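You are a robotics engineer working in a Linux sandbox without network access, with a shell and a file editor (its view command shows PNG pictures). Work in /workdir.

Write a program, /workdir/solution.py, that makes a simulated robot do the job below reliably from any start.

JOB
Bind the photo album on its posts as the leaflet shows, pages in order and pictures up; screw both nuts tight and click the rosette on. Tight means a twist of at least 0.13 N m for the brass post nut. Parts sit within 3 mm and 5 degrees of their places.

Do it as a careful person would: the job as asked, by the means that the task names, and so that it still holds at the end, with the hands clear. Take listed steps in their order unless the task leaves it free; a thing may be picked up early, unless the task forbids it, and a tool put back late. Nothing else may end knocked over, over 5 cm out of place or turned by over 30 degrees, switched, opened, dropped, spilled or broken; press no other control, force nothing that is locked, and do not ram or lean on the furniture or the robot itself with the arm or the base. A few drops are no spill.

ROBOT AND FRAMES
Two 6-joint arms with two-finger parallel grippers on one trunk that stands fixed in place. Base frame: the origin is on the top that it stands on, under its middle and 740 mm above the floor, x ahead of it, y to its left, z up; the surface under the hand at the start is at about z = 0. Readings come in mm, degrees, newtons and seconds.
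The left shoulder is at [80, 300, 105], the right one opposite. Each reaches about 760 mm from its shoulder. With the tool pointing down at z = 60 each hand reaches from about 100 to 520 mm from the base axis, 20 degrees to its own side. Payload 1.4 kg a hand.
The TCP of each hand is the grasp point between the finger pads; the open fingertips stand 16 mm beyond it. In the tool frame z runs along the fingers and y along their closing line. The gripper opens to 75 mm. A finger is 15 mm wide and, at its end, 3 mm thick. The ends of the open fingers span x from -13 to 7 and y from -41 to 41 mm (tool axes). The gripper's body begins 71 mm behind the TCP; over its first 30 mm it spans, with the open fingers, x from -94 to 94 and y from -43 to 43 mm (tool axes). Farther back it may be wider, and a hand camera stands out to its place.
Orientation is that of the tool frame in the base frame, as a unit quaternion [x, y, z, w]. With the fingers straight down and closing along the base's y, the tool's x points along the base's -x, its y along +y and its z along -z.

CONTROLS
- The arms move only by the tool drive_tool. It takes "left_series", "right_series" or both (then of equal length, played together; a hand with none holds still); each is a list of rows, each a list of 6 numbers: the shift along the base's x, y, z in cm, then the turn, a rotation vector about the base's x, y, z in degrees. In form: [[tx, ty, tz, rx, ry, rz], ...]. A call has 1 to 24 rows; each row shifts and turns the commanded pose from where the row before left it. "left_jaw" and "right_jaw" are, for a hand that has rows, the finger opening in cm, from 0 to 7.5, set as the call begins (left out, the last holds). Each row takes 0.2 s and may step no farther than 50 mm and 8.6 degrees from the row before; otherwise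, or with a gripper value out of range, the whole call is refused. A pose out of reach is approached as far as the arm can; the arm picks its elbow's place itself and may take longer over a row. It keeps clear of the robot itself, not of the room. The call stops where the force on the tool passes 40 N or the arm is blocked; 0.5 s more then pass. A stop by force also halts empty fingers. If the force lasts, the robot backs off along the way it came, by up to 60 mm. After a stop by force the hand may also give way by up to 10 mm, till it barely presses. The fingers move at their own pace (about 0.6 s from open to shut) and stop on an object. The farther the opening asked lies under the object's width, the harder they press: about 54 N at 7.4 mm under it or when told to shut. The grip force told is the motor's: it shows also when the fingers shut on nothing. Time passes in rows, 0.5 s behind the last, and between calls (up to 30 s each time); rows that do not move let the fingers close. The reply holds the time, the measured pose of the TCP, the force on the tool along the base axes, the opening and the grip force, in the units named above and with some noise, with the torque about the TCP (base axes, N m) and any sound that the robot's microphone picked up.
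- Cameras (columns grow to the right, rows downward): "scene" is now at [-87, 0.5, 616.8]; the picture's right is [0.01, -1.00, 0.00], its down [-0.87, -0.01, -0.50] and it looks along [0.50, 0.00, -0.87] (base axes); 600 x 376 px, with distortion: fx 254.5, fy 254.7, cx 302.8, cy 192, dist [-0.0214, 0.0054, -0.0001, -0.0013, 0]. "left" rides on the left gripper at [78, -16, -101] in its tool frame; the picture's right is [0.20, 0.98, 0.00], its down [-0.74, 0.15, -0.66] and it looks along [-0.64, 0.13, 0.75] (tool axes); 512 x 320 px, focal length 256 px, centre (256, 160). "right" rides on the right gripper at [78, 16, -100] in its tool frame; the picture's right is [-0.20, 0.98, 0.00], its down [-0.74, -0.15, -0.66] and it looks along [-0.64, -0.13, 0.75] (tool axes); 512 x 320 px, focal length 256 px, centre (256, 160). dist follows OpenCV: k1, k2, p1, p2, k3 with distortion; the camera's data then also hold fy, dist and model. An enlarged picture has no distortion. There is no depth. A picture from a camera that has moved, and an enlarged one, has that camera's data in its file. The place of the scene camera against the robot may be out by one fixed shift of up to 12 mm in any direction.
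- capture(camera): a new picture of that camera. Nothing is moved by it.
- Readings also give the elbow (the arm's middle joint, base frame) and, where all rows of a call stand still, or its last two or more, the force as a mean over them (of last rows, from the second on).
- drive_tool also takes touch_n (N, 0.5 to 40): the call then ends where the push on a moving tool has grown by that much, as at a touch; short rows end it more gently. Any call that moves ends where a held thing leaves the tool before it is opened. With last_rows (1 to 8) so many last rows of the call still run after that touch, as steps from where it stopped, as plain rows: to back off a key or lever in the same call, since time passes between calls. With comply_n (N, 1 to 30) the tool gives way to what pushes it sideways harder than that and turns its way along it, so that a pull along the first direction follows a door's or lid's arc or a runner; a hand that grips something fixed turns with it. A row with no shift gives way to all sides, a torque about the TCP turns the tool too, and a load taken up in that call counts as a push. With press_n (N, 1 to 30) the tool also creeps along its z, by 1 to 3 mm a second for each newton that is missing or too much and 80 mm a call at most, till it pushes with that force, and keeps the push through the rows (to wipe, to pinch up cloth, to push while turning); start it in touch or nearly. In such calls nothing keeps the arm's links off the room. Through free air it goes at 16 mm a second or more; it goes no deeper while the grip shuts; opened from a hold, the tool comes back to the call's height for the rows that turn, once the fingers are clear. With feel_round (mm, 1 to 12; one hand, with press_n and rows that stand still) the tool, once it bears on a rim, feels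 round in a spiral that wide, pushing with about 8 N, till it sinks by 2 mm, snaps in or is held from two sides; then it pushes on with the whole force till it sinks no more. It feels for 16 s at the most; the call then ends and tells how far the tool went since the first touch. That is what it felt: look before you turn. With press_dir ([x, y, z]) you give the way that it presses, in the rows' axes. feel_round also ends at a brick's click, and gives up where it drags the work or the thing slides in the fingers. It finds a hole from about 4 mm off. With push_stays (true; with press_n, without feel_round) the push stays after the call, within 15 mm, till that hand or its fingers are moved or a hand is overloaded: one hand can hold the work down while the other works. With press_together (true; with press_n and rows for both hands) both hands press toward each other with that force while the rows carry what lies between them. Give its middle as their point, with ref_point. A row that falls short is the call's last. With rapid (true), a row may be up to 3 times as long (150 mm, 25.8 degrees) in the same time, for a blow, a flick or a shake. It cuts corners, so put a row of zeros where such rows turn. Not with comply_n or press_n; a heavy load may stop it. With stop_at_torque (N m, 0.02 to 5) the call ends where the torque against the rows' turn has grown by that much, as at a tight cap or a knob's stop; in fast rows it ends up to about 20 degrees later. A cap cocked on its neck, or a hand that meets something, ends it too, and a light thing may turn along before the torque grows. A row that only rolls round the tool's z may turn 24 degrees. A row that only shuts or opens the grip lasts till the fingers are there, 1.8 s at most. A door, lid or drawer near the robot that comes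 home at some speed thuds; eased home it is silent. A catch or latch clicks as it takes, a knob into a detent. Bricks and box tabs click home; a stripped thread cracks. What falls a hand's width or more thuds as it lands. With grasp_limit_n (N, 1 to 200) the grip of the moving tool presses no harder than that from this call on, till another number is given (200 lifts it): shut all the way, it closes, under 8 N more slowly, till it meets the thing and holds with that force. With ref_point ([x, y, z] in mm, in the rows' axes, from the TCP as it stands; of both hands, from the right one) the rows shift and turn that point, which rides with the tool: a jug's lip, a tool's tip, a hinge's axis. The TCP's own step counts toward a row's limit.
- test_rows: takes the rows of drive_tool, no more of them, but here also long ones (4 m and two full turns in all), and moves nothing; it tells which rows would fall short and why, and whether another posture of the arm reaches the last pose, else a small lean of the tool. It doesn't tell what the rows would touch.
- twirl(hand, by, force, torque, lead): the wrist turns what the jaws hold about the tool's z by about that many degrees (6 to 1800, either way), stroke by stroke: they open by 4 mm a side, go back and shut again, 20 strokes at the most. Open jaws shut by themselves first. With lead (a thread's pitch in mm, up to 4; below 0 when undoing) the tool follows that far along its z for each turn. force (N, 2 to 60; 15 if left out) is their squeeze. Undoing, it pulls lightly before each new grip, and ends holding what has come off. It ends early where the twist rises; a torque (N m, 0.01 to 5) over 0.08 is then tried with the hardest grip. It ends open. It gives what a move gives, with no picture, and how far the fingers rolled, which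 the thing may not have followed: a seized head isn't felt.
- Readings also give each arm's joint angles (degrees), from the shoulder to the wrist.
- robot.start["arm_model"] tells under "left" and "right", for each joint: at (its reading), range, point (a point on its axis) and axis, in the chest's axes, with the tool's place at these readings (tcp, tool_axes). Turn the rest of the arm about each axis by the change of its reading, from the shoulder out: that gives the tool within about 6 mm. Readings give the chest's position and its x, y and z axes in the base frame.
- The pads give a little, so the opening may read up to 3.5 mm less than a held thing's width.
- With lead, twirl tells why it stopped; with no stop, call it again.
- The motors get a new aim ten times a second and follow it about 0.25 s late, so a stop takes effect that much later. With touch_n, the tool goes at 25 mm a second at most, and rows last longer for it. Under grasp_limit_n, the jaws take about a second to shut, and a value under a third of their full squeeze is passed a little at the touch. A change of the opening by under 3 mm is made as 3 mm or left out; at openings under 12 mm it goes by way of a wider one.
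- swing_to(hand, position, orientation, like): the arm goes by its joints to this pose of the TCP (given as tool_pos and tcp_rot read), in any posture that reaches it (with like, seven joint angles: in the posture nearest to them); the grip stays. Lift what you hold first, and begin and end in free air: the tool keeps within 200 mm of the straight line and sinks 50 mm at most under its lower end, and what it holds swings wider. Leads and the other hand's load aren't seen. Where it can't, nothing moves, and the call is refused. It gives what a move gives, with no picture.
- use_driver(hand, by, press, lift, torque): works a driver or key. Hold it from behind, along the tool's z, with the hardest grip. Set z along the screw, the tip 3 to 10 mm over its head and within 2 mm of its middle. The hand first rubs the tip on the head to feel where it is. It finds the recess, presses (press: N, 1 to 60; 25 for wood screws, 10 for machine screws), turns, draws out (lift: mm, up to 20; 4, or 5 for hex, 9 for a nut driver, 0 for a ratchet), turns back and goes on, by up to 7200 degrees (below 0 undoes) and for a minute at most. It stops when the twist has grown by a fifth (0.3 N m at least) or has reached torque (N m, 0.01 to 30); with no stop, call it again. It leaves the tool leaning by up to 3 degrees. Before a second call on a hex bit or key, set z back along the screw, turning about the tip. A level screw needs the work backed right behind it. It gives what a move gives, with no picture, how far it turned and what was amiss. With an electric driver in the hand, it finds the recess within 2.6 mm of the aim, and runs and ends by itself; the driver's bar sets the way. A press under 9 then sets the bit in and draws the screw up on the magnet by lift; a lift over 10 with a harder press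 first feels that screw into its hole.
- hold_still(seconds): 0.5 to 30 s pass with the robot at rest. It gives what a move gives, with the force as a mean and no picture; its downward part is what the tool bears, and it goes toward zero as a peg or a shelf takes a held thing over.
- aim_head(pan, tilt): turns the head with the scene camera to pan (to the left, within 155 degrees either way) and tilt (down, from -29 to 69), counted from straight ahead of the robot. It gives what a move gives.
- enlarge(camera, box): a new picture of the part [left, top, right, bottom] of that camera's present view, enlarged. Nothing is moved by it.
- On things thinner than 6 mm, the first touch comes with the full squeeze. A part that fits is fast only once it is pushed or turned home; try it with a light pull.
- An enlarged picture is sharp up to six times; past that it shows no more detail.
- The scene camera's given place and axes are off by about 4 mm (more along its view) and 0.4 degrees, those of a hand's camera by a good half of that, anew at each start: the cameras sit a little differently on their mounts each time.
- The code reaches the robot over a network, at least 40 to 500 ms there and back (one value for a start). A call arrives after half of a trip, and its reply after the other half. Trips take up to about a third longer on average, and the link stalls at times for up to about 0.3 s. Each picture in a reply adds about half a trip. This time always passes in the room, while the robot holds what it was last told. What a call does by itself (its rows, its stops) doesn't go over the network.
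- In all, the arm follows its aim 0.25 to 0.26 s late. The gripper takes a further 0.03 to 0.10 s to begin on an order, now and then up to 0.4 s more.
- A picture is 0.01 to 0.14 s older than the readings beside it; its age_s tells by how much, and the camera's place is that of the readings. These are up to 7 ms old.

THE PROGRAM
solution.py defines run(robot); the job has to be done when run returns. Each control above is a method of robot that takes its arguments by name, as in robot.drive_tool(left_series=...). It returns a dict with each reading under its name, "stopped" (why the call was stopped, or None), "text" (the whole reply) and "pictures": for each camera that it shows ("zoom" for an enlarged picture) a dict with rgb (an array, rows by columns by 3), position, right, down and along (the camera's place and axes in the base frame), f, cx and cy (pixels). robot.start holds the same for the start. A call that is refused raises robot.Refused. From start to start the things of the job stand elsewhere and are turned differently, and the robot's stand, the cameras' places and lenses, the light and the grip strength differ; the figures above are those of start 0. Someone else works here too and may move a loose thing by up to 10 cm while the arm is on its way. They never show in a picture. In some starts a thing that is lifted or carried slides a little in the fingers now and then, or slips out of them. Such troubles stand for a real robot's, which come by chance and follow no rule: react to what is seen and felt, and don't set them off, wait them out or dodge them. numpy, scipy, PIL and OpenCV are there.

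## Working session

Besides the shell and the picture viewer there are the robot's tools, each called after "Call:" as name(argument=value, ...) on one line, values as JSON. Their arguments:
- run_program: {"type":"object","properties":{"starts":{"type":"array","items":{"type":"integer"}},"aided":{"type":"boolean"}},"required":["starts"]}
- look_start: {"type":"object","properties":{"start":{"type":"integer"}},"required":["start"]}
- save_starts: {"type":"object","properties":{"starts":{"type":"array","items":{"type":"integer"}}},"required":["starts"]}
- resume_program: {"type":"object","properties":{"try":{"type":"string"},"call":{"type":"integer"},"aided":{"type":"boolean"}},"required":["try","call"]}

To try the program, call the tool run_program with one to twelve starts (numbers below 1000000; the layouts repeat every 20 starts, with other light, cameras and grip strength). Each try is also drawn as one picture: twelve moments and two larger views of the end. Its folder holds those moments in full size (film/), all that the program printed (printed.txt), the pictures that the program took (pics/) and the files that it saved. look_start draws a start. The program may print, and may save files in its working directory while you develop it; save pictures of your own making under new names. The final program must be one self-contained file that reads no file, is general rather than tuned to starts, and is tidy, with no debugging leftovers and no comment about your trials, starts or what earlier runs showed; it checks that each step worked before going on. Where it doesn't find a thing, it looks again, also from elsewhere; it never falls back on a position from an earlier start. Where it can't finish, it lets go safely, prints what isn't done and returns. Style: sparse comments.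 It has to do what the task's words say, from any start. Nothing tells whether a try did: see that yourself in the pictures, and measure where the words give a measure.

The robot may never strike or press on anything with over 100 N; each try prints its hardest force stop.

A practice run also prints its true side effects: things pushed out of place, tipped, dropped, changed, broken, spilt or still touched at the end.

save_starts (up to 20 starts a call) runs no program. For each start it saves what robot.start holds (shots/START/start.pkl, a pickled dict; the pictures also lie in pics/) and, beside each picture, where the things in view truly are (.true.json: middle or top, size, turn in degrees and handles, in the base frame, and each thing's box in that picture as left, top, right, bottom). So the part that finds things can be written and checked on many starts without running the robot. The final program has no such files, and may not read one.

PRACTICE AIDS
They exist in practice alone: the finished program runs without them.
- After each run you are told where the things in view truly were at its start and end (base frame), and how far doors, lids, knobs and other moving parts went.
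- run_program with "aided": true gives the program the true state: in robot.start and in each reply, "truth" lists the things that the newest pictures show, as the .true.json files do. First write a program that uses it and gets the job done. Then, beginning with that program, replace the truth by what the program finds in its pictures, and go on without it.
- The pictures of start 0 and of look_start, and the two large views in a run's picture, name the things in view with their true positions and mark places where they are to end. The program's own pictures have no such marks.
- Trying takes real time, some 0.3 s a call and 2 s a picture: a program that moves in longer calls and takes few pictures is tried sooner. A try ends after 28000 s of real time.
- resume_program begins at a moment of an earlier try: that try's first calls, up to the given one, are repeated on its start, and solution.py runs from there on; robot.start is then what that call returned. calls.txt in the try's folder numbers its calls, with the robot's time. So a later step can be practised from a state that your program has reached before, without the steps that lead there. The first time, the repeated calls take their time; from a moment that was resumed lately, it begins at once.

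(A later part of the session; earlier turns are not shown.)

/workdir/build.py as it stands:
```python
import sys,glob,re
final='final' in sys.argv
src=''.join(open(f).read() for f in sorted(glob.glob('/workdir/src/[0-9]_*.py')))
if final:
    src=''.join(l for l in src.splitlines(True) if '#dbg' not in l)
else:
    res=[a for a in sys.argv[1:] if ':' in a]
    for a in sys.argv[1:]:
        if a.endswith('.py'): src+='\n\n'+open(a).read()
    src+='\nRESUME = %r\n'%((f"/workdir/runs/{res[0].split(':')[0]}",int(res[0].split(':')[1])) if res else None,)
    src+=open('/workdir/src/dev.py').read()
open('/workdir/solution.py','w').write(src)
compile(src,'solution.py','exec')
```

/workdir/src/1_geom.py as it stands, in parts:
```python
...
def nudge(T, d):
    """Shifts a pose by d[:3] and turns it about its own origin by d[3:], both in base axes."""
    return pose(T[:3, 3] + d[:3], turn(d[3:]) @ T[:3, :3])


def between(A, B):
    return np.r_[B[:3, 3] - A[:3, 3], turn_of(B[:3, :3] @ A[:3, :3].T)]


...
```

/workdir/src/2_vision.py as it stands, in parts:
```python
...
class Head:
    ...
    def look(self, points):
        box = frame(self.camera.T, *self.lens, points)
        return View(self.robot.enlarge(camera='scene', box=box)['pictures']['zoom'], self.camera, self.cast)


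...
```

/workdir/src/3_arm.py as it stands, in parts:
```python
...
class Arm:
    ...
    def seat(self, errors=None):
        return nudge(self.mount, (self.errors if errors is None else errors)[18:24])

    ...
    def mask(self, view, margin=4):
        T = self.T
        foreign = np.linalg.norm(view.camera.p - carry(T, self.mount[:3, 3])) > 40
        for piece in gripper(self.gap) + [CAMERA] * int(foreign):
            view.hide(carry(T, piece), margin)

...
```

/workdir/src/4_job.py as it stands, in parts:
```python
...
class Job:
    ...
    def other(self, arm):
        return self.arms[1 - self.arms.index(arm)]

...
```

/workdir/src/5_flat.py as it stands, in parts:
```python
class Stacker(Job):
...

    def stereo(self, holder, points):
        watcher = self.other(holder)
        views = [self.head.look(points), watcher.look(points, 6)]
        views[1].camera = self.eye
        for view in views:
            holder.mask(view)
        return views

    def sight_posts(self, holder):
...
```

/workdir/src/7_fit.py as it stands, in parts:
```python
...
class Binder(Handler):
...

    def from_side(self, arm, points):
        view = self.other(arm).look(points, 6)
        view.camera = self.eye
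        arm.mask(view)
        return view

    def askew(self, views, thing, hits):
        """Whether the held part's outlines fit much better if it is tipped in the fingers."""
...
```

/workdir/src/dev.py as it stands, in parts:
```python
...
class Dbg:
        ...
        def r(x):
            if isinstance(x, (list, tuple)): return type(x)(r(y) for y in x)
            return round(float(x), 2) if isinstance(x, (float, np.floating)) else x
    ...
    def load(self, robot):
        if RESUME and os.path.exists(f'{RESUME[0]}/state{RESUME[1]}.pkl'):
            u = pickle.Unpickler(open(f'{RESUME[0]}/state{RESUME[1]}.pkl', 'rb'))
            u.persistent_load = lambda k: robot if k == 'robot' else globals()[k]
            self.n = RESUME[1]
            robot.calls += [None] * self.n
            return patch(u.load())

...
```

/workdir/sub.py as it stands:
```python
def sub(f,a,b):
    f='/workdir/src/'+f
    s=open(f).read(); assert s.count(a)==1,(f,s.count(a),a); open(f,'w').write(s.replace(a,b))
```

```bash
cd /workdir && python3 - <<'E'
from sub import sub
sub('7_fit.py','''    def from_side(self, arm, points):
        view = self.other(arm).look(points, 6)
        view.camera = self.eye
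        arm.mask(view)
        return view

''','')
sub('5_flat.py','''    def stereo(self, holder, points):
        watcher = self.other(holder)
        views = [self.head.look(points), watcher.look(points, 6)]
        views[1].camera = self.eye
        for view in views:
            holder.mask(view)
        return views
''','''    def from_side(self, holder, points):
        """A view from the other hand. A resting arm creeps, and a little farther than its motors read."""
        watcher = self.other(holder)
        before = watcher.T @ watcher.seat()
        view = watcher.look(points, 6)
        self.eye.T = nudge(self.eye.T, 1.2 * between(before, view.camera.T))
        view.camera = self.eye
        holder.mask(view)
        return view

    def stereo(self, holder, points):
        above = self.head.look(points)
        holder.mask(above)
        return [above, self.from_side(holder, points)]
''')
E
python3 build.py
python3 - <<'E'
import pickle,glob,numpy as np
for d in sorted(glob.glob('runs/071_*')+glob.glob('runs/066_start23*')):
    c=pickle.load(open(d+'/rec.pkl','rb'))
    last=max(i for i in range(1,len(c)) if c[i][0]=='aim_head')
    P=np.array([np.array(r['pictures']['zoom']['position'])+700*np.array(r['pictures']['zoom']['along']) for n,kw,r in c[last:] if n=='enlarge' and kw['camera']=='scene'])
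    print(d,last,len(P),np.ptp(P,0).round(2),(P[-1]-P[0]).round(2))
E
grep -n "aim(" src/*.py
```

```text
runs/066_start231 5 144 [0.1  0.07 0.  ] [0. 0. 0.]
runs/066_start232 5 166 [0.1  0.07 0.07] [0. 0. 0.]
runs/066_start234 5 144 [0.1  0.07 0.07] [0. 0. 0.]
runs/066_start236 5 144 [0.07 0.07 0.1 ] [0. 0. 0.]
runs/066_start237 5 155 [0.1  0.   0.07] [0. 0. 0.]
runs/066_start238 5 140 [0.1  0.07 0.07] [0. 0. 0.]
runs/066_start239 5 134 [0.1  0.1  0.07] [0. 0. 0.]
runs/071_start270 4 219 [0.1 0.  0. ] [0. 0. 0.]
runs/071_start290 4 204 [0.1  0.1  0.07] [0. 0. 0.]
runs/071_start310 4 178 [0.07 0.07 0.07] [0. 0. 0.]
runs/071_start330 4 213 [0.07 0.1  0.07] [0. 0. 0.]
src/2_vision.py:468:    def aim(self, pan, tilt):
src/4_job.py:83:            self.head.aim(pan, 55)
```

```bash
cd /workdir && cat src/6_round.py
```

```text
GRIP_TILTS, DROP_TILTS = (0, -12, 12, -22, 22, -30, 30, -40, -48), np.arange(-56, 41, 2)
Way = namedtuple('Way', 'cost arm angles rise skew after rights')


class Handler(Stacker):
    """Finds the nuts and the rosette, and regrips them on the mat till they sit upright in the fingers."""

    def ground(self, point, radius):
        """How high the ground stands on three rings round a point, the innermost first."""
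        rings = point + lathe([(4, 0), (0.65 * radius, 0), (radius, 0)], n=12)
        return self.heights(*self.rounds)[tuple(self.cells(rings).T)].reshape(3, 12)

    def leans(self, kind, point):
        """The angles that a round part can rest at: any at the mat's edge or next to something, else only a few."""
        if np.ptp(self.ground(point, 14)) > 1:
            return range(20, 170, 14)
        return (48, 90) if kind == 'nut' else (90,)

    def lies_free(self, thing):
        """Whether a round part lies on the mat or the table with nothing under its rim that could tip it."""
        ground = self.ground(middle(thing), RADIUS[thing.kind])
        return ground.max() < min(ground[0].min(), MAT) + 1

    def screen(self, view, point=None):
        """Hides the album and the flat parts in a view; with a point, only those that may stand before it."""
        for thing in self.loose + self.stack + self.fitted:
            if point is None or (np.linalg.norm(thing.p - view.camera.p) < np.linalg.norm(point - view.camera.p)
                                 and thing.points()[:, 2].max() > point[2] - 3):
                view.hide(thing.points(), 1)
        return view

    def note_rounds(self, view, kinds, closer, z=14.0):
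        """Adds the round parts that show in a view at about that height; `closer` gives an enlarged view of a point."""
        corners = carry(self.board, block((-340, 200), (-300, 300), (0,)))
        for kind in kinds:
            for point in spot_round(view, kind, *list(zip(corners.min(0), corners.max(0)))[:2], z):
                x, y, _ = carry(inv(self.board), point)
                new = all(np.linalg.norm((middle(t) - point)[:2]) > 16 for t in self.rounds + self.fitted)
                if x < BOARD[0][1] and abs(y) < 300 and new:
                    near = self.screen(closer(point + block(*[(-32, 32)] * 3)), point)
                    thing = read_round(kind, [near], point, self.leans(kind, point))
                    if thing is not None:
                        thing.views = [near]
                        self.rounds.append(self.grounded(thing, near))

    def grounded(self, thing, view):
        """Slides a part along the line of sight till it rests on the album, the mat or the table."""
        floor = MAT if self.inside_mat(middle(thing)) > (-5 if lean(thing.T) % 180 < 5 else 8) else TABLE
        if self.stack and middle(thing)[2] > 40:
            floor = MAT + self.seat_height()
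        ray = middle(thing) - view.camera.p
        low = carry(thing.T, lathe([(RADIUS[thing.kind], 0)]))[:, 2].min() if thing.kind == 'rosette' else np.inf
        thing.T = shift(*ray * (floor - min(low, thing.points()[:, 2].min())) / ray[2]) @ thing.T
        return thing

    def lacking(self):
        have = [t.kind for t in self.rounds + self.fitted]
        return [kind for kind, count in (('nut', 2), ('rosette', 1)) if have.count(kind) < count]

    def scan(self):
        """Looks for the missing round parts with the scene camera."""
        for xs, ys in ((a, b) for a in ((-340, -60), (-100, 210)) for b in ((-300, 20), (-20, 300))):
            if self.lacking():
                view = self.screen(self.head.look(carry(self.board, block(xs, ys, (14,)))))
                self.note_rounds(view, self.lacking(), self.head.look)
        if self.stack and self.lacking():
            view = self.head.look(around(self.stack[-1], 25))
            self.note_rounds(view, self.lacking(), self.head.look, MAT + self.seat_height() + 8)

    def search(self, kind):
        """A round part of that kind: a known one, else one found with the arms folded away or by a hand's camera."""
        def known():
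            return next((t for t in self.rounds if t.kind == kind), None)

        for degrees in (20, 80):
            if known() is None:
                for arm in self.arms:
                    arm.park(degrees)
                self.scan()
        for arm in sorted(self.arms, key=lambda a: a.span(self.posts.p)):
            poses = [shift(*arm.pivots[0, :2], 150) @ spin(z=arm.sign * a) @ shift(x=230) @ pointing(arm.sign * roll)
                     for a, roll in ((10, 105), (40, -105), (100, -105), (-30, -105))]
            poses += [arm.within_reach(self.board @ shift(x, arm.sign * y, 140) @ pointing(-arm.sign * 45, 0))
                      for x, y in ((30, 0), (40, 160))]
            for T in poses:
                if known() is None and arm.room(arm.solve(T)) > 1:
                    self.other(arm).park()
                    arm.travel(T, 75)
                    self.note_rounds(self.screen(arm.look()), [kind], arm.look)
        if known() is None:
            raise Trouble(f'no {kind} is to be seen')
        return known()

    def grip_pose(self, thing, yaw, tilt, roll):
        """The tool pose that has the finger pads on a round part's rim, the tips just off the floor."""
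        R, w, centre = spin(z=yaw) @ spin(x=roll) @ pointing(0, tilt), min(1, abs(tilt) / 45), middle(thing)
        corner = min(carry(R, TIP), key=lambda c: c[2])
        anchor = carry(R, (-1.5, 0, FINGERTIP)) * (1 - w) + corner * w
        height = max(centre[2] - 6 - w, thing.points()[:, 2].min() + (2.5 if thing.kind == 'nut' else 0.5))
        return shift(*(centre - anchor)[:2], height - corner[2]) @ R

    def righting(self, held):
        """For a part given in the tool's frame: how many grips remain at best, and the tilt to set it down at."""
        ups = np.array([pointing(0, t)[2, :3] for t in DROP_TILTS])
        angle = np.degrees(np.arccos(np.clip(ups @ held.T[:3, 2], -1, 1)))
        free = (ups @ np.vstack(FLANKS).T).min(1) > (ups @ np.vstack([held.points(), TIP]).T).min(1) + 6
        on_edge = np.abs(angle - 90) < (18 if held.kind == 'nut' else 10)
        left = np.select([~free, angle < 24, on_edge, angle > 172],
                         [9, 1 + angle / 40, 2 + np.abs(angle - 90) / 40, 3], 9)
        return min(zip(left + np.abs(DROP_TILTS) / 400, DROP_TILTS))

    def set_down_pose(self, thing, arm, T, tilt, upright, user):
        """Where on the bare mat an arm that grips a part at T can set it down at a tilt, and go on from there."""
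        plan, hand, hold = self.heights(thing), skin(2 * RADIUS[thing.kind] + 16), inv(T) @ thing.T
        choices = []
        for spot in carry(self.board, block((-125, -90), (-100, -50, 0, 50, 100), (MAT,))):
            if plan[tuple(self.cells(spot + lathe([(0, 0), (14, 0), (28, 0)], n=12)).T)].max() > MAT + 1:
                continue
            if user.room(user.solve(shift(*spot[:2], 40) @ pointing(user.bearing(spot)))) < 3:
                continue
            for yaw in range(-120, 121, 30):
                poses = []
                for t in (tilt,) if upright else (tilt, -40, 30):
                    held = Thing(thing.kind, pointing(yaw, t) @ hold)
                    low = min(held.points()[:, 2].min() - 2 * (thing.kind == 'rosette'),
                              carry(pointing(yaw, t), TIP)[:, 2].min() - 1.5)
                    poses.append(shift(*(spot - middle(held))[:2], MAT - low) @ pointing(yaw, t))
                if min(self.clearance(plan, P, hand) for P in poses) > 0:
                    room = min(arm.room(arm.solve(Q)) for P in poses for Q in (P, hover(P)))
                    choices.append((min(room, 15) + min(arm.span(spot), 300) / 30 - 99 * (room < 2), poses))
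        for score, poses in sorted(choices, key=lambda c: -c[0])[:6]:
            if score > 0 and arm.allows([hover(poses[0]), poses[0]] + [Q for P in poses[1:] for Q in (hover(P), P)]):
                return poses[0]
        return None

    def ways(self, thing, user):
        """Grips on a round part, best first. Those not across its rim only serve to get it away from something."""
        axis, plan, hand = thing.T[:3, 2], self.heights(thing), skin(2 * RADIUS[thing.kind] + 16)
        if abs(axis[2]) < 0.99:
            yaws = [(np.degrees(np.arctan2(axis[1], axis[0])) + a, a % 180) for a in range(0, 360, 30)]
        elif thing.kind == 'nut':
            yaws = [(a, 0) for a in range(0, 360, 15)]
        else:
            yaws = [(heading(thing.T) + a, 0) for a in range(15, 360, 30)]
        upright = axis[2] > 0.999 and self.lies_free(thing) and thing.doubts < 2
        cramped, choices = self.nearer(thing).span(thing.p) < CRAMPED, []
        for (yaw, skew), tilt, roll in product(yaws, GRIP_TILTS, (0, -10, 10) if cramped else (0,)):
            T = self.grip_pose(thing, yaw, tilt, roll)
            rise = max(0, 0.5 - self.clearance(plan, T, hand))
            if rise > (10 if skew else 7 if thing.kind == 'nut' or axis[2] < 0.99 else 5):
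                continue
            if skew:
                left, after = 14 + 3 * (skew != 90), tilt
            else:
                left, after = self.righting(Thing(thing.kind, inv(shift(z=rise) @ T) @ thing.T))
            for arm in self.arms:
                room = arm.room(arm.solve(T))
                if room <= 1:
                    continue
                high = arm.above(T)
                room = min(room, arm.room(arm.solve(high)))
                final = upright and arm is user and tilt == roll == 0 and rise < (1.5 if thing.kind == 'nut' else 1)
                cost = (0 if final else left) + rise / 8 + max(0, rise - 3) + abs(tilt) / 150 - min(room, 20) / 50
                cost += self.graze(plan, shift(z=20 + rise) @ T, high, hand)
                if room > 1:
                    choices.append(Way(cost, arm, (yaw, tilt, roll), rise, skew, None if final else after, left < 1.9))
        return sorted(choices, key=lambda way: way.cost)[:300]

    def plan_round(self, thing, user):
        """The best of those grips that the robot's own body leaves room for, with the pose to set the part down at."""
        ways = self.ways(thing, user)
        for skewed, spare, way in product((False, True), (7, 0), ways):
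            if bool(way.skew) != skewed:
                continue
            arm, T = way.arm, shift(z=way.rise) @ self.grip_pose(thing, *way.angles)
            self.other(arm).park()
            inward = unit((arm.pivots[0] - thing.p) * [1, 1, 0] - 60 * UP)
            if arm.allows([arm.above(T), shift(z=25) @ T, T, shift(*spare * inward) @ T]):
                down = None if way.after is None else self.set_down_pose(thing, arm, T, way.after, way.rights, user)
                DBG.log('plan', thing.kind, middle(thing), thing.T[:3, 2], arm.side, way[2:], spare, down is None or (down[:3, 3], heading(down) + 180))  #dbg
                if way.after is None or down is not None:
                    return way, down
        arm = self.nearer(thing)
        self.other(arm).park()
        arm.travel(arm.above(shift(*thing.p) @ pointing(arm.bearing(thing.p) + 90)), 75)
        self.look_again(arm, thing)
        raise Trouble(f'the {thing.kind} cannot be gripped where it lies')

    def look_again(self, arm, thing):
        """Measures a round part with a hand's camera; false if it lies otherwise than thought, or is gone.
        Where the looks keep disagreeing about its axis, it is taken as it was, to be read again on the bare mat."""
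        was, axis = middle(thing), thing.T[:3, 2]
        view = self.screen(arm.look(was + block(*[(-36, 36)] * 3)), was)
        if not view.sees(was + block(*[(-5, 5)] * 3)).any():
            return True
        steep = unit(view.camera.p - was)[2] > 0.5
        spots = spot_round(view, thing.kind, *(was[:2, None] + [-14, 14]), was[2]) if steep else []
        spot = min(spots, key=lambda p: np.linalg.norm(p - was), default=was)
        if np.linalg.norm(spot - was) > 12:
            thing.views = []
        found = read_round(thing.kind, thing.views[-6:] + [view], spot, self.leans(thing.kind, spot))
        if found is None:
            self.rounds.remove(thing)
            return False
        agreement, moved = found.T[:3, 2] @ axis, middle(found) - was
        thing.views, thing.doubts = thing.views + [view], thing.doubts + (agreement < 0.98)
        keep = agreement < 0.98 and abs(agreement) > 1.5 - 0.2 * thing.doubts
        thing.T = shift(*moved) @ thing.T if keep else found.T
        return (keep or agreement >= 0.98) and np.linalg.norm(moved) < 14

    def holds(self, arm, thing):
        """Checks by the opening and the hand's camera that a round part is in the fingers, and notes where."""
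        thing.T = arm.T @ self.hold
        view = arm.look(middle(thing) + block(*[(-30, 30)] * 3))
        fit = Fit([view], [thing], {thing: spread(2, 2)}, (4, 2, 1))
        DBG.log('holds', arm.gap, carry(inv(arm.T), middle(thing)), between(arm.T @ self.hold, thing.T) * DEG, fit.count())  #dbg
        self.hold = inv(arm.T) @ thing.T
        return abs(arm.gap + 1 - 2 * RADIUS[thing.kind]) < 4 and fit.holds(hits=8, share=0.25)

    def fetch(self, kind, user):
        """Ends with a nut or the rosette upright in the fingers of that arm, clear of everything."""
        for _ in range(14):
            thing = self.search(kind)
            way, down = self.plan_round(thing, user)
            arm = way.arm

            def grip():
                return shift(z=way.rise) @ self.grip_pose(thing, *way.angles)

            arm.travel(arm.above(grip()), 75)
            if way.angles[1] > -25 and not self.look_again(arm, thing):
                continue
            arm.move(shift(z=24) @ grip(), jaw=2 * RADIUS[kind] + 16, pace=20)
            if not self.look_again(arm, thing):
                arm.rise()
                continue
            arm.move(shift(z=8) @ grip(), pace=8)
            arm.move(grip(), pace=4, within=1.0)
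            DBG.log('at grip', between(grip(), arm.T) * DEG, arm.force)  #dbg
            self.rounds.remove(thing)
            if not arm.grip(thing, 2 * RADIUS[kind], thickness(kind) if way.skew else 2 * RADIUS[kind]):
                arm.jaw(2 * RADIUS[kind] + 16)
                arm.rise()
                continue
            self.hold = inv(arm.T) @ thing.T
            self.hold = shift(y=-carry(self.hold, (0, 0, 9))[1]) @ self.hold
            arm.slide(np.r_[0, 0, 20, 0, 0, 0], pace=10)
            arm.move(arm.above(arm.T), pace=20)
            if not (way.skew or thing.doubts > 2 or self.holds(arm, thing)):
                arm.put_back()
                continue
            if down is None:
                return thing
            arm.travel(hover(down))
            self.locate(arm, arm.look())
            arm.set_down(down)
            thing.T = down @ self.hold
            arm.park()
            view = self.head.look(middle(thing) + block((-70, 70), (-70, 70), (0,)))
            self.note_rounds(self.screen(view), [kind], self.head.look)
            self.rounds.sort(key=lambda t: np.linalg.norm(t.p - thing.p))
        raise Trouble(f'the {kind} was not got into the fingers')
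```

Call:
run_program(starts=[270,350,280,283,286,288,289,291,293,294,296,299])

```text
start 270: the program ran to its end; ended at 1651 s after 1033 calls; force stops 0; side effects: none; picture: runs/072_start270/film.png
truly, at the start (base frame, mm): blue album page middle [341.0, 482.0, 23.0], turned -90.0 degrees; brown spacer strip middle [255.0, 92.0, 21.0], turned -90.0 degrees; yellow album page middle [515.0, 92.0, 23.0], turned -90.0 degrees; brown spacer strip middle [305.0, 92.0, 21.0], turned -90.0 degrees; pink album page middle [515.0, 482.0, 23.0], turned -90.0 degrees; brown spacer strip middle [355.0, 92.0, 21.0], turned -90.0 degrees; green album page middle [254.0, 482.0, 23.0], turned -90.0 degrees; brown spacer strip middle [455.0, 287.0, 21.0], turned -90.0 degrees; orange album page middle [428.0, 92.0, 23.0], turned -90.0 degrees; brown spacer strip middle [505.0, 287.0, 21.0], turned -90.0 degrees; teal front cover middle [428.0, 482.0, 24.0], turned -90.0 degrees; brass post nut middle [74.0, 446.0, 7.0], turned -21.0 degrees; brass post nut middle [298.0, 345.0, 16.0], turned -178.0 degrees; red rosette stud middle [291.0, 289.0, 15.0], turned 30.0 degrees; iron chase middle [350.0, -317.0, 17.0], turned -90.0 degrees; green project board middle [380.0, -317.0, 9.0], turned -90.0 degrees
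truly, at the end (base frame, mm): blue album page middle [350.0, 288.0, 17.0], turned -91.0 degrees; yellow album page middle [350.0, 288.0, 24.0], turned -91.0 degrees; pink album page middle [351.0, 289.0, 31.0], turned -91.0 degrees; green album page middle [351.0, 288.0, 38.0], turned -91.0 degrees; brown spacer strip middle [371.0, 288.0, 40.0], turned -91.0 degrees; orange album page middle [351.0, 289.0, 45.0], turned -91.0 degrees; brown spacer strip middle [371.0, 288.0, 47.0], turned -91.0 degrees; teal front cover middle [351.0, 289.0, 54.0], turned -91.0 degrees; brass post nut middle [371.0, 338.0, 61.0], turned 108.0 degrees; brass post nut middle [370.0, 238.0, 61.0], turned 11.0 degrees; red rosette stud middle [343.0, 289.0, 60.0], turned -77.0 degrees; iron chase middle [350.0, -317.0, 17.0], turned -90.0 degrees; teal back cover middle [350.0, 288.0, 37.0], turned -91.0 degrees; green project board middle [380.0, -317.0, 9.0], turned -90.0 degrees; grey project board middle [380.0, 287.0, 10.0], turned -90.0 degrees; wooden spacing bar middle [485.0, -317.0, 23.0], turned -90.0 degrees
 15.2]
[1025 1633s 2521r]    slid [-0.39 -0.35 -0.01]
[1025 1633s 2521r] depth [-0.18 -0.   -5.66] (47, 0.62) [47, 47, 47, 47] []
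The album is bound.
 real 2530s

start 350: the program ran to its end; ended at 1178 s after 981 calls; force stops 0; side effects: none; picture: runs/072_start350/film.png
truly, at the start (base frame, mm): blue album page middle [341.0, 482.0, 23.0], turned -90.0 degrees; brown spacer strip middle [255.0, 92.0, 21.0], turned -90.0 degrees; yellow album page middle [515.0, 92.0, 23.0], turned -90.0 degrees; brown spacer strip middle [305.0, 92.0, 21.0], turned -90.0 degrees; pink album page middle [515.0, 482.0, 23.0], turned -90.0 degrees; brown spacer strip middle [355.0, 92.0, 21.0], turned -90.0 degrees; green album page middle [254.0, 482.0, 23.0], turned -90.0 degrees; brown spacer strip middle [455.0, 287.0, 21.0], turned -90.0 degrees; orange album page middle [428.0, 92.0, 23.0], turned -90.0 degrees; brown spacer strip middle [505.0, 287.0, 21.0], turned -90.0 degrees; teal front cover middle [428.0, 482.0, 24.0], turned -90.0 degrees; brass post nut middle [74.0, 446.0, 7.0], turned -21.0 degrees; brass post nut middle [298.0, 345.0, 16.0], turned -178.0 degrees; red rosette stud middle [291.0, 289.0, 15.0], turned 30.0 degrees; iron chase middle [350.0, -317.0, 17.0], turned -90.0 degrees; green project board middle [380.0, -317.0, 9.0], turned -90.0 degrees
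truly, at the end (base frame, mm): blue album page middle [350.0, 289.0, 17.0], turned -90.0 degrees; yellow album page middle [350.0, 288.0, 24.0], turned -90.0 degrees; pink album page middle [350.0, 288.0, 31.0], turned -90.0 degrees; green album page middle [350.0, 288.0, 38.0], turned -90.0 degrees; brown spacer strip middle [370.0, 289.0, 40.0], turned -90.0 degrees; orange album page middle [351.0, 288.0, 45.0], turned -91.0 degrees; brown spacer strip middle [371.0, 288.0, 47.0], turned -91.0 degrees; teal front cover middle [351.0, 289.0, 54.0], turned -90.0 degrees; brass post nut middle [371.0, 338.0, 61.0], turned 61.0 degrees; brass post nut middle [371.0, 238.0, 61.0], turned 12.0 degrees; red rosette stud middle [343.0, 289.0, 60.0], turned -78.0 degrees; iron chase middle [350.0, -317.0, 17.0], turned -90.0 degrees; teal back cover middle [351.0, 288.0, 37.0], turned -90.0 degrees; green project board middle [380.0, -317.0, 9.0], turned -90.0 degrees; grey project board middle [380.0, 287.0, 10.0], turned -90.0 degrees; wooden spacing bar middle [485.0, -317.0, 23.0], turned -90.0 degrees
.4 18.8]
[973 1164s 1973r]    slid [-0.39 -0.91  0.  ]
[973 1164s 1973r] depth [-0.03 -0.04 -5.71] (48, 0.63) [48, 48, 48, 48] []
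The album is bound.
 real 1979s

start 280: the program ran to its end; ended at 1166 s after 930 calls; force stops 0; side effects: none; picture: runs/072_start280/film.png
truly, at the start (base frame, mm): blue album page middle [341.0, 282.0, 23.0], turned -90.0 degrees; brown spacer strip middle [255.0, -108.0, 21.0], turned -90.0 degrees; yellow album page middle [515.0, -108.0, 23.0], turned -90.0 degrees; brown spacer strip middle [305.0, -108.0, 21.0], turned -90.0 degrees; pink album page middle [515.0, 282.0, 23.0], turned -90.0 degrees; brown spacer strip middle [355.0, -108.0, 21.0], turned -90.0 degrees; green album page middle [254.0, 282.0, 23.0], turned -90.0 degrees; brown spacer strip middle [455.0, 87.0, 21.0], turned -90.0 degrees; orange album page middle [428.0, -108.0, 23.0], turned -90.0 degrees; brown spacer strip middle [505.0, 87.0, 21.0], turned -90.0 degrees; teal front cover middle [428.0, 282.0, 24.0], turned -90.0 degrees; brass post nut middle [187.0, 244.0, 10.0], turned -90.0 degrees; brass post nut middle [143.0, 143.0, 7.0], turned 139.0 degrees; red rosette stud middle [239.0, 66.0, 15.0], turned -153.0 degrees; letter e block middle [418.0, -282.0, 21.0], turned -93.0 degrees; heart block middle [344.0, -282.0, 21.0], turned -89.0 degrees
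truly, at the end (base frame, mm): blue album page middle [350.0, 88.0, 17.0], turned -91.0 degrees; yellow album page middle [350.0, 88.0, 24.0], turned -90.0 degrees; pink album page middle [350.0, 89.0, 31.0], turned -91.0 degrees; green album page middle [351.0, 89.0, 38.0], turned -91.0 degrees; brown spacer strip middle [371.0, 89.0, 40.0], turned -91.0 degrees; orange album page middle [351.0, 89.0, 45.0], turned -91.0 degrees; brown spacer strip middle [371.0, 89.0, 47.0], turned -91.0 degrees; teal front cover middle [350.0, 89.0, 54.0], turned -91.0 degrees; brass post nut middle [371.0, 138.0, 61.0], turned -171.0 degrees; brass post nut middle [370.0, 38.0, 61.0], turned 26.0 degrees; red rosette stud middle [342.0, 89.0, 60.0], turned 45.0 degrees; letter o block middle [270.0, -357.0, 21.0], turned -96.0 degrees; red ribbon spool middle [254.0, 439.0, 32.0], turned 0.0 degrees; letter t block middle [344.0, -357.0, 21.0], turned -87.0 degrees; letter k block middle [270.0, -282.0, 21.0], turned -85.0 degrees; pink ribbon spool middle [254.0, 495.0, 32.0], turned 0.0 degrees
.  12.5]
[923 1152s 1931r]    slid [-0.25  0.05  0.01]
[923 1152s 1931r] depth [-0.16  0.01 -5.72] (48, 0.63) [48, 48, 48, 48] []
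The album is bound.
 real 1938s

start 283: the program ran to its end; ended at 997 s after 853 calls; force stops 0; side effects: none; picture: runs/072_start283/film.png
truly, at the start (base frame, mm): blue album page middle [341.0, 282.0, 23.0], turned -90.0 degrees; brown spacer strip middle [255.0, -108.0, 21.0], turned -90.0 degrees; yellow album page middle [515.0, -108.0, 23.0], turned -90.0 degrees; brown spacer strip middle [305.0, -108.0, 21.0], turned -90.0 degrees; pink album page middle [515.0, 282.0, 23.0], turned -90.0 degrees; brown spacer strip middle [355.0, -108.0, 21.0], turned -90.0 degrees; green album page middle [254.0, 282.0, 23.0], turned -90.0 degrees; brown spacer strip middle [455.0, 87.0, 21.0], turned -90.0 degrees; orange album page middle [428.0, -108.0, 23.0], turned -90.0 degrees; brown spacer strip middle [505.0, 87.0, 21.0], turned -90.0 degrees; teal front cover middle [428.0, 282.0, 24.0], turned -90.0 degrees; brass post nut middle [217.0, 35.0, 16.0], turned -146.0 degrees; brass post nut middle [218.0, -8.0, 16.0], turned 121.0 degrees; red rosette stud middle [132.0, 161.0, 6.0], turned 73.0 degrees; letter e block middle [418.0, -282.0, 21.0], turned -93.0 degrees; heart block middle [344.0, -282.0, 21.0], turned -89.0 degrees
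truly, at the end (base frame, mm): blue album page middle [351.0, 88.0, 17.0], turned -90.0 degrees; yellow album page middle [351.0, 88.0, 24.0], turned -90.0 degrees; pink album page middle [350.0, 87.0, 31.0], turned -90.0 degrees; green album page middle [350.0, 88.0, 38.0], turned -89.0 degrees; brown spacer strip middle [370.0, 88.0, 40.0], turned -89.0 degrees; orange album page middle [350.0, 88.0, 45.0], turned -89.0 degrees; brown spacer strip middle [370.0, 89.0, 47.0], turned -89.0 degrees; teal front cover middle [351.0, 88.0, 54.0], turned -90.0 degrees; brass post nut middle [370.0, 138.0, 61.0], turned 11.0 degrees; brass post nut middle [371.0, 38.0, 61.0], turned 128.0 degrees; red rosette stud middle [343.0, 88.0, 60.0], turned 16.0 degrees; letter o block middle [270.0, -357.0, 21.0], turned -96.0 degrees; red ribbon spool middle [254.0, 439.0, 32.0], turned 0.0 degrees; letter t block middle [344.0, -357.0, 21.0], turned -87.0 degrees; letter k block middle [270.0, -282.0, 21.0], turned -85.0 degrees; pink ribbon spool middle [254.0, 495.0, 32.0], turned 0.0 degrees
 0.  13.7]
[846 983s 1540r]    slid [ 0.26 -0.9   0.01]
[846 983s 1540r] depth [-0.16 -0.   -5.74] (48, 0.62) [48, 48, 48, 48] []
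The album is bound.
 real 1546s

start 286: the program ran to its end; ended at 1058 s after 882 calls; force stops 0; side effects: none; picture: runs/072_start286/film.png
truly, at the start (base frame, mm): blue album page middle [341.0, 382.0, 23.0], turned -90.0 degrees; brown spacer strip middle [255.0, -8.0, 21.0], turned -90.0 degrees; yellow album page middle [515.0, -8.0, 23.0], turned -90.0 degrees; brown spacer strip middle [305.0, -8.0, 21.0], turned -90.0 degrees; pink album page middle [515.0, 382.0, 23.0], turned -90.0 degrees; brown spacer strip middle [355.0, -8.0, 21.0], turned -90.0 degrees; green album page middle [254.0, 382.0, 23.0], turned -90.0 degrees; brown spacer strip middle [455.0, 187.0, 21.0], turned -90.0 degrees; orange album page middle [428.0, -8.0, 23.0], turned -90.0 degrees; brown spacer strip middle [505.0, 187.0, 21.0], turned -90.0 degrees; teal front cover middle [428.0, 382.0, 24.0], turned -90.0 degrees; brass post nut middle [91.0, 82.0, 7.0], turned 12.0 degrees; brass post nut middle [239.0, 256.0, 16.0], turned 104.0 degrees; red rosette stud middle [175.0, 58.0, 6.0], turned 102.0 degrees; letter w block middle [418.0, -257.0, 21.0], turned -91.0 degrees; letter t block middle [344.0, -257.0, 21.0], turned -87.0 degrees
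truly, at the end (base frame, mm): blue album page middle [350.0, 189.0, 17.0], turned -90.0 degrees; yellow album page middle [350.0, 188.0, 24.0], turned -90.0 degrees; pink album page middle [351.0, 188.0, 31.0], turned -90.0 degrees; green album page middle [350.0, 188.0, 38.0], turned -90.0 degrees; brown spacer strip middle [370.0, 188.0, 40.0], turned -90.0 degrees; orange album page middle [351.0, 189.0, 45.0], turned -90.0 degrees; brown spacer strip middle [371.0, 188.0, 47.0], turned -90.0 degrees; teal front cover middle [351.0, 189.0, 54.0], turned -90.0 degrees; brass post nut middle [370.0, 138.0, 61.0], turned -87.0 degrees; brass post nut middle [371.0, 238.0, 61.0], turned -42.0 degrees; red rosette stud middle [343.0, 189.0, 60.0], turned 162.0 degrees; iron chase middle [350.0, -417.0, 17.0], turned -90.0 degrees; letter o block middle [270.0, -257.0, 21.0], turned -96.0 degrees; green project board middle [380.0, -417.0, 9.0], turned -90.0 degrees; letter t block middle [344.0, -257.0, 21.0], turned -87.0 degrees; red ribbon spool middle [254.0, 539.0, 32.0], turned 0.0 degrees
.6 16.7]
[874 1043s 1750r]    slid [-0.4  -0.35  0.  ]
[874 1043s 1750r] depth [-0.23  0.03 -5.74] (49, 0.64) [49, 49, 49, 49] []
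The album is bound.
 real 1757s

start 288: the program ran to its end; ended at 1088 s after 915 calls; force stops 0; side effects: none; picture: runs/072_start288/film.png
truly, at the start (base frame, mm): blue album page middle [291.0, 332.0, 23.0], turned -90.0 degrees; brown spacer strip middle [205.0, -58.0, 21.0], turned -90.0 degrees; yellow album page middle [465.0, -58.0, 23.0], turned -90.0 degrees; brown spacer strip middle [255.0, -58.0, 21.0], turned -90.0 degrees; pink album page middle [465.0, 332.0, 23.0], turned -90.0 degrees; brown spacer strip middle [305.0, -58.0, 21.0], turned -90.0 degrees; green album page middle [204.0, 332.0, 23.0], turned -90.0 degrees; brown spacer strip middle [405.0, 137.0, 21.0], turned -90.0 degrees; orange album page middle [378.0, -58.0, 23.0], turned -90.0 degrees; brown spacer strip middle [455.0, 137.0, 21.0], turned -90.0 degrees; teal front cover middle [378.0, 332.0, 24.0], turned -90.0 degrees; brass post nut middle [235.0, 187.0, 16.0], turned 126.0 degrees; brass post nut middle [98.0, 20.0, 7.0], turned 13.0 degrees; red rosette stud middle [151.0, 46.0, 15.0], turned -76.0 degrees; letter w block middle [368.0, -307.0, 21.0], turned -91.0 degrees; letter n block middle [442.0, -307.0, 21.0], turned -95.0 degrees
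truly, at the end (base frame, mm): blue album page middle [300.0, 138.0, 17.0], turned -90.0 degrees; yellow album page middle [300.0, 137.0, 24.0], turned -90.0 degrees; pink album page middle [301.0, 139.0, 31.0], turned -90.0 degrees; green album page middle [301.0, 139.0, 38.0], turned -90.0 degrees; brown spacer strip middle [321.0, 139.0, 40.0], turned -90.0 degrees; orange album page middle [300.0, 138.0, 45.0], turned -90.0 degrees; brown spacer strip middle [320.0, 138.0, 47.0], turned -90.0 degrees; teal front cover middle [301.0, 139.0, 54.0], turned -90.0 degrees; brass post nut middle [321.0, 188.0, 61.0], turned 91.0 degrees; brass post nut middle [321.0, 88.0, 61.0], turned -155.0 degrees; red rosette stud middle [293.0, 139.0, 60.0], turned 15.0 degrees; letter t block middle [294.0, -307.0, 21.0], turned -87.0 degrees; letter o block middle [220.0, -307.0, 21.0], turned -96.0 degrees; iron chase middle [300.0, -467.0, 17.0], turned -90.0 degrees; letter w block middle [368.0, -307.0, 21.0], turned -91.0 degrees; red ribbon spool middle [204.0, 489.0, 32.0], turned 0.0 degrees
.9 14.8]
[908 1075s 1697r]    slid [ 0.44 -1.26 -0.  ]
[908 1075s 1697r] depth [-0.22  0.01 -5.72] (48, 0.63) [48, 48, 47, 47] []
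The album is bound.
 real 1703s

start 289: the program ran to its end; ended at 1242 s after 926 calls; force stops 0; side effects: none; picture: runs/072_start289/film.png
truly, at the start (base frame, mm): blue album page middle [291.0, 332.0, 23.0], turned -90.0 degrees; brown spacer strip middle [205.0, -58.0, 21.0], turned -90.0 degrees; yellow album page middle [465.0, -58.0, 23.0], turned -90.0 degrees; brown spacer strip middle [255.0, -58.0, 21.0], turned -90.0 degrees; pink album page middle [465.0, 332.0, 23.0], turned -90.0 degrees; brown spacer strip middle [305.0, -58.0, 21.0], turned -90.0 degrees; green album page middle [204.0, 332.0, 23.0], turned -90.0 degrees; brown spacer strip middle [405.0, 137.0, 21.0], turned -90.0 degrees; orange album page middle [378.0, -58.0, 23.0], turned -90.0 degrees; brown spacer strip middle [455.0, 137.0, 21.0], turned -90.0 degrees; teal front cover middle [378.0, 332.0, 24.0], turned -90.0 degrees; brass post nut middle [162.0, 134.0, 16.0], turned 23.0 degrees; brass post nut middle [231.0, 200.0, 16.0], turned -19.0 degrees; red rosette stud middle [365.0, 198.0, 15.0], turned 31.0 degrees; letter w block middle [368.0, -307.0, 21.0], turned -91.0 degrees; letter n block middle [442.0, -307.0, 21.0], turned -95.0 degrees
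truly, at the end (base frame, mm): blue album page middle [299.0, 138.0, 17.0], turned -90.0 degrees; yellow album page middle [300.0, 138.0, 24.0], turned -90.0 degrees; pink album page middle [300.0, 138.0, 31.0], turned -90.0 degrees; green album page middle [299.0, 138.0, 38.0], turned -90.0 degrees; brown spacer strip middle [319.0, 138.0, 40.0], turned -90.0 degrees; orange album page middle [299.0, 138.0, 45.0], turned -90.0 degrees; brown spacer strip middle [320.0, 138.0, 47.0], turned -90.0 degrees; teal front cover middle [299.0, 138.0, 54.0], turned -90.0 degrees; brass post nut middle [320.0, 88.0, 61.0], turned -130.0 degrees; brass post nut middle [320.0, 188.0, 61.0], turned -73.0 degrees; red rosette stud middle [291.0, 138.0, 60.0], turned -78.0 degrees; letter t block middle [294.0, -307.0, 21.0], turned -87.0 degrees; letter o block middle [220.0, -307.0, 21.0], turned -96.0 degrees; iron chase middle [300.0, -467.0, 17.0], turned -90.0 degrees; letter w block middle [368.0, -307.0, 21.0], turned -91.0 degrees; red ribbon spool middle [204.0, 489.0, 32.0], turned 0.0 degrees
.3 11.1]
[920 1228s 1984r]    slid [-0.44 -0.47  0.01]
[920 1228s 1984r] depth [-0.1  -0.02 -5.76] (48, 0.62) [48, 48, 48, 48] []
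The album is bound.
 real 1991s

start 291: the program ran to its end; ended at 1062 s after 926 calls; force stops 0; side effects: none; picture: runs/072_start291/film.png
truly, at the start (base frame, mm): blue album page middle [341.0, 282.0, 23.0], turned -90.0 degrees; brown spacer strip middle [255.0, -108.0, 21.0], turned -90.0 degrees; yellow album page middle [515.0, -108.0, 23.0], turned -90.0 degrees; brown spacer strip middle [305.0, -108.0, 21.0], turned -90.0 degrees; pink album page middle [515.0, 282.0, 23.0], turned -90.0 degrees; brown spacer strip middle [355.0, -108.0, 21.0], turned -90.0 degrees; green album page middle [254.0, 282.0, 23.0], turned -90.0 degrees; brown spacer strip middle [455.0, 87.0, 21.0], turned -90.0 degrees; orange album page middle [428.0, -108.0, 23.0], turned -90.0 degrees; brown spacer strip middle [505.0, 87.0, 21.0], turned -90.0 degrees; teal front cover middle [428.0, 282.0, 24.0], turned -90.0 degrees; brass post nut middle [187.0, -126.0, 10.0], turned 91.0 degrees; brass post nut middle [277.0, 97.0, 16.0], turned -40.0 degrees; red rosette stud middle [410.0, 146.0, 15.0], turned -8.0 degrees; letter e block middle [418.0, -282.0, 21.0], turned -93.0 degrees; heart block middle [344.0, -282.0, 21.0], turned -89.0 degrees
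truly, at the end (base frame, mm): blue album page middle [350.0, 88.0, 17.0], turned -91.0 degrees; yellow album page middle [350.0, 89.0, 24.0], turned -91.0 degrees; pink album page middle [350.0, 88.0, 31.0], turned -91.0 degrees; green album page middle [350.0, 88.0, 38.0], turned -91.0 degrees; brown spacer strip middle [370.0, 88.0, 40.0], turned -91.0 degrees; orange album page middle [350.0, 87.0, 45.0], turned -91.0 degrees; brown spacer strip middle [370.0, 87.0, 47.0], turned -91.0 degrees; teal front cover middle [351.0, 88.0, 54.0], turned -90.0 degrees; brass post nut middle [371.0, 138.0, 61.0], turned -134.0 degrees; brass post nut middle [370.0, 38.0, 61.0], turned -58.0 degrees; red rosette stud middle [343.0, 88.0, 60.0], turned -137.0 degrees; letter o block middle [270.0, -357.0, 21.0], turned -96.0 degrees; red ribbon spool middle [254.0, 439.0, 32.0], turned 0.0 degrees; letter t block middle [344.0, -357.0, 21.0], turned -87.0 degrees; letter k block middle [270.0, -282.0, 21.0], turned -85.0 degrees; pink ribbon spool middle [254.0, 495.0, 32.0], turned 0.0 degrees
.4 15.1]
[919 1048s 1817r]    slid [-0.4  -0.04  0.01]
[919 1048s 1817r] depth [-0.15  0.02 -5.68] (48, 0.63) [48, 48, 48, 48] []
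The album is bound.
 real 1823s

start 293: the program ran to its end; ended at 1057 s after 891 calls; force stops 0; side effects: none; picture: runs/072_start293/film.png
truly, at the start (base frame, mm): blue album page middle [341.0, 282.0, 23.0], turned -90.0 degrees; brown spacer strip middle [255.0, -108.0, 21.0], turned -90.0 degrees; yellow album page middle [515.0, -108.0, 23.0], turned -90.0 degrees; brown spacer strip middle [305.0, -108.0, 21.0], turned -90.0 degrees; pink album page middle [515.0, 282.0, 23.0], turned -90.0 degrees; brown spacer strip middle [355.0, -108.0, 21.0], turned -90.0 degrees; green album page middle [254.0, 282.0, 23.0], turned -90.0 degrees; brown spacer strip middle [455.0, 87.0, 21.0], turned -90.0 degrees; orange album page middle [428.0, -108.0, 23.0], turned -90.0 degrees; brown spacer strip middle [505.0, 87.0, 21.0], turned -90.0 degrees; teal front cover middle [428.0, 282.0, 24.0], turned -90.0 degrees; brass post nut middle [272.0, 76.0, 16.0], turned 33.0 degrees; brass post nut middle [177.0, 243.0, 7.0], turned -30.0 degrees; red rosette stud middle [75.0, -105.0, 6.0], turned 173.0 degrees; letter e block middle [418.0, -282.0, 21.0], turned -93.0 degrees; heart block middle [344.0, -282.0, 21.0], turned -89.0 degrees
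truly, at the end (base frame, mm): blue album page middle [351.0, 87.0, 17.0], turned -90.0 degrees; yellow album page middle [350.0, 88.0, 24.0], turned -90.0 degrees; pink album page middle [351.0, 87.0, 31.0], turned -90.0 degrees; green album page middle [350.0, 88.0, 38.0], turned -90.0 degrees; brown spacer strip middle [371.0, 87.0, 40.0], turned -90.0 degrees; orange album page middle [350.0, 87.0, 45.0], turned -90.0 degrees; brown spacer strip middle [370.0, 88.0, 47.0], turned -90.0 degrees; teal front cover middle [351.0, 88.0, 54.0], turned -90.0 degrees; brass post nut middle [371.0, 138.0, 61.0], turned 29.0 degrees; brass post nut middle [370.0, 38.0, 61.0], turned 167.0 degrees; red rosette stud middle [343.0, 88.0, 60.0], turned 45.0 degrees; letter o block middle [270.0, -357.0, 21.0], turned -96.0 degrees; red ribbon spool middle [254.0, 439.0, 32.0], turned 0.0 degrees; letter t block middle [344.0, -357.0, 21.0], turned -87.0 degrees; letter k block middle [270.0, -282.0, 21.0], turned -85.0 degrees; pink ribbon spool middle [254.0, 495.0, 32.0], turned 0.0 degrees
.4 17.5]
[884 1043s 1576r]    slid [-0.31 -0.07  0.  ]
[884 1043s 1576r] depth [-0.3   0.05 -5.75] (48, 0.63) [48, 48, 48, 48] []
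The album is bound.
 real 1583s

start 294: the program ran to its end; ended at 1494 s after 1027 calls; force stops 0; side effects: none; picture: runs/072_start294/film.png
truly, at the start (base frame, mm): blue album page middle [341.0, 332.0, 23.0], turned -90.0 degrees; brown spacer strip middle [255.0, -58.0, 21.0], turned -90.0 degrees; yellow album page middle [515.0, -58.0, 23.0], turned -90.0 degrees; brown spacer strip middle [305.0, -58.0, 21.0], turned -90.0 degrees; pink album page middle [515.0, 332.0, 23.0], turned -90.0 degrees; brown spacer strip middle [355.0, -58.0, 21.0], turned -90.0 degrees; green album page middle [254.0, 332.0, 23.0], turned -90.0 degrees; brown spacer strip middle [455.0, 137.0, 21.0], turned -90.0 degrees; orange album page middle [428.0, -58.0, 23.0], turned -90.0 degrees; brown spacer strip middle [505.0, 137.0, 21.0], turned -90.0 degrees; teal front cover middle [428.0, 332.0, 24.0], turned -90.0 degrees; brass post nut middle [168.0, 292.0, 7.0], turned 41.0 degrees; brass post nut middle [250.0, 234.0, 16.0], turned -1.0 degrees; red rosette stud middle [115.0, 108.0, 6.0], turned 70.0 degrees; letter w block middle [418.0, -307.0, 21.0], turned -91.0 degrees; letter t block middle [344.0, -307.0, 21.0], turned -87.0 degrees
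truly, at the end (base frame, mm): blue album page middle [350.0, 138.0, 17.0], turned -90.0 degrees; brown spacer strip middle [369.0, 138.0, 19.0], turned -90.0 degrees; yellow album page middle [350.0, 137.0, 24.0], turned -90.0 degrees; brown spacer strip middle [370.0, 138.0, 26.0], turned -90.0 degrees; pink album page middle [351.0, 139.0, 31.0], turned -90.0 degrees; brown spacer strip middle [370.0, 139.0, 33.0], turned -90.0 degrees; green album page middle [350.0, 138.0, 38.0], turned -90.0 degrees; brown spacer strip middle [370.0, 138.0, 40.0], turned -90.0 degrees; orange album page middle [351.0, 138.0, 45.0], turned -90.0 degrees; brown spacer strip middle [371.0, 139.0, 47.0], turned -90.0 degrees; teal front cover middle [350.0, 138.0, 54.0], turned -89.0 degrees; brass post nut middle [370.0, 88.0, 61.0], turned 29.0 degrees; brass post nut middle [370.0, 188.0, 61.0], turned -158.0 degrees; red rosette stud middle [342.0, 138.0, 60.0], turned 109.0 degrees; letter o block middle [270.0, -307.0, 21.0], turned -96.0 degrees; letter t block middle [344.0, -307.0, 21.0], turned -87.0 degrees
 14. ]
[1021 1480s 2266r]    slid [-0.13 -0.82  0.01]
[1021 1480s 2266r] depth [-0.13 -0.   -5.71] (47, 0.61) [47, 47, 47, 47] []
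The album is bound.
 real 2273s

start 296: the program ran to its end; ended at 1097 s after 959 calls; force stops 0; side effects: none; picture: runs/072_start296/film.png
truly, at the start (base frame, mm): blue album page middle [341.0, 282.0, 23.0], turned -90.0 degrees; brown spacer strip middle [255.0, -108.0, 21.0], turned -90.0 degrees; yellow album page middle [515.0, -108.0, 23.0], turned -90.0 degrees; brown spacer strip middle [305.0, -108.0, 21.0], turned -90.0 degrees; pink album page middle [515.0, 282.0, 23.0], turned -90.0 degrees; brown spacer strip middle [355.0, -108.0, 21.0], turned -90.0 degrees; green album page middle [254.0, 282.0, 23.0], turned -90.0 degrees; brown spacer strip middle [455.0, 87.0, 21.0], turned -90.0 degrees; orange album page middle [428.0, -108.0, 23.0], turned -90.0 degrees; brown spacer strip middle [505.0, 87.0, 21.0], turned -90.0 degrees; teal front cover middle [428.0, 282.0, 24.0], turned -90.0 degrees; brass post nut middle [405.0, 99.0, 16.0], turned 71.0 degrees; brass post nut middle [201.0, 14.0, 16.0], turned 161.0 degrees; red rosette stud middle [82.0, 62.0, 6.0], turned -62.0 degrees; letter e block middle [418.0, -282.0, 21.0], turned -93.0 degrees; heart block middle [344.0, -282.0, 21.0], turned -89.0 degrees
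truly, at the end (base frame, mm): blue album page middle [350.0, 88.0, 17.0], turned -91.0 degrees; yellow album page middle [351.0, 88.0, 24.0], turned -90.0 degrees; pink album page middle [351.0, 88.0, 31.0], turned -91.0 degrees; green album page middle [350.0, 88.0, 38.0], turned -91.0 degrees; brown spacer strip middle [370.0, 88.0, 40.0], turned -91.0 degrees; orange album page middle [350.0, 88.0, 45.0], turned -91.0 degrees; brown spacer strip middle [370.0, 88.0, 47.0], turned -91.0 degrees; teal front cover middle [351.0, 88.0, 54.0], turned -90.0 degrees; brass post nut middle [371.0, 138.0, 61.0], turned -121.0 degrees; brass post nut middle [370.0, 38.0, 61.0], turned 166.0 degrees; red rosette stud middle [343.0, 88.0, 60.0], turned -104.0 degrees; letter o block middle [270.0, -357.0, 21.0], turned -96.0 degrees; red ribbon spool middle [254.0, 439.0, 32.0], turned 0.0 degrees; letter t block middle [344.0, -357.0, 21.0], turned -87.0 degrees; letter k block middle [270.0, -282.0, 21.0], turned -85.0 degrees; pink ribbon spool middle [254.0, 495.0, 32.0], turned 0.0 degrees
.5 11.5]
[952 1083s 1933r]    slid [-0.34 -0.23 -0.  ]
[952 1083s 1933r] depth [-0.23  0.02 -5.72] (46, 0.61) [46, 46, 46, 46] []
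The album is bound.
 real 1939s

start 299: the program ran to its end; ended at 1070 s after 849 calls; force stops 0; side effects: none; picture: runs/072_start299/film.png
truly, at the start (base frame, mm): blue album page middle [291.0, 332.0, 23.0], turned -90.0 degrees; brown spacer strip middle [205.0, -58.0, 21.0], turned -90.0 degrees; yellow album page middle [465.0, -58.0, 23.0], turned -90.0 degrees; brown spacer strip middle [255.0, -58.0, 21.0], turned -90.0 degrees; pink album page middle [465.0, 332.0, 23.0], turned -90.0 degrees; brown spacer strip middle [305.0, -58.0, 21.0], turned -90.0 degrees; green album page middle [204.0, 332.0, 23.0], turned -90.0 degrees; brown spacer strip middle [405.0, 137.0, 21.0], turned -90.0 degrees; orange album page middle [378.0, -58.0, 23.0], turned -90.0 degrees; brown spacer strip middle [455.0, 137.0, 21.0], turned -90.0 degrees; teal front cover middle [378.0, 332.0, 24.0], turned -90.0 degrees; brass post nut middle [244.0, 171.0, 16.0], turned -116.0 degrees; brass post nut middle [490.0, 120.0, 16.0], turned 123.0 degrees; red rosette stud middle [158.0, -92.0, 15.0], turned -63.0 degrees; letter w block middle [368.0, -307.0, 21.0], turned -91.0 degrees; letter n block middle [442.0, -307.0, 21.0], turned -95.0 degrees
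truly, at the end (base frame, mm): blue album page middle [299.0, 137.0, 17.0], turned -90.0 degrees; yellow album page middle [300.0, 138.0, 24.0], turned -90.0 degrees; pink album page middle [300.0, 138.0, 31.0], turned -90.0 degrees; green album page middle [300.0, 138.0, 38.0], turned -90.0 degrees; brown spacer strip middle [320.0, 138.0, 40.0], turned -90.0 degrees; orange album page middle [300.0, 138.0, 45.0], turned -90.0 degrees; brown spacer strip middle [320.0, 138.0, 47.0], turned -90.0 degrees; teal front cover middle [300.0, 138.0, 54.0], turned -90.0 degrees; brass post nut middle [320.0, 88.0, 61.0], turned -113.0 degrees; brass post nut middle [320.0, 188.0, 61.0], turned 88.0 degrees; red rosette stud middle [293.0, 138.0, 60.0], turned 16.0 degrees; letter t block middle [294.0, -307.0, 21.0], turned -87.0 degrees; letter o block middle [220.0, -307.0, 21.0], turned -96.0 degrees; iron chase middle [300.0, -467.0, 17.0], turned -90.0 degrees; letter w block middle [368.0, -307.0, 21.0], turned -91.0 degrees; red ribbon spool middle [204.0, 489.0, 32.0], turned 0.0 degrees
.6 17.7]
[842 1056s 1640r]    slid [-0.46 -0.7   0.  ]
[842 1056s 1640r] depth [-0.13  0.   -5.72] (48, 0.62) [48, 48, 48, 47] []
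The album is bound.
 real 1647s
```

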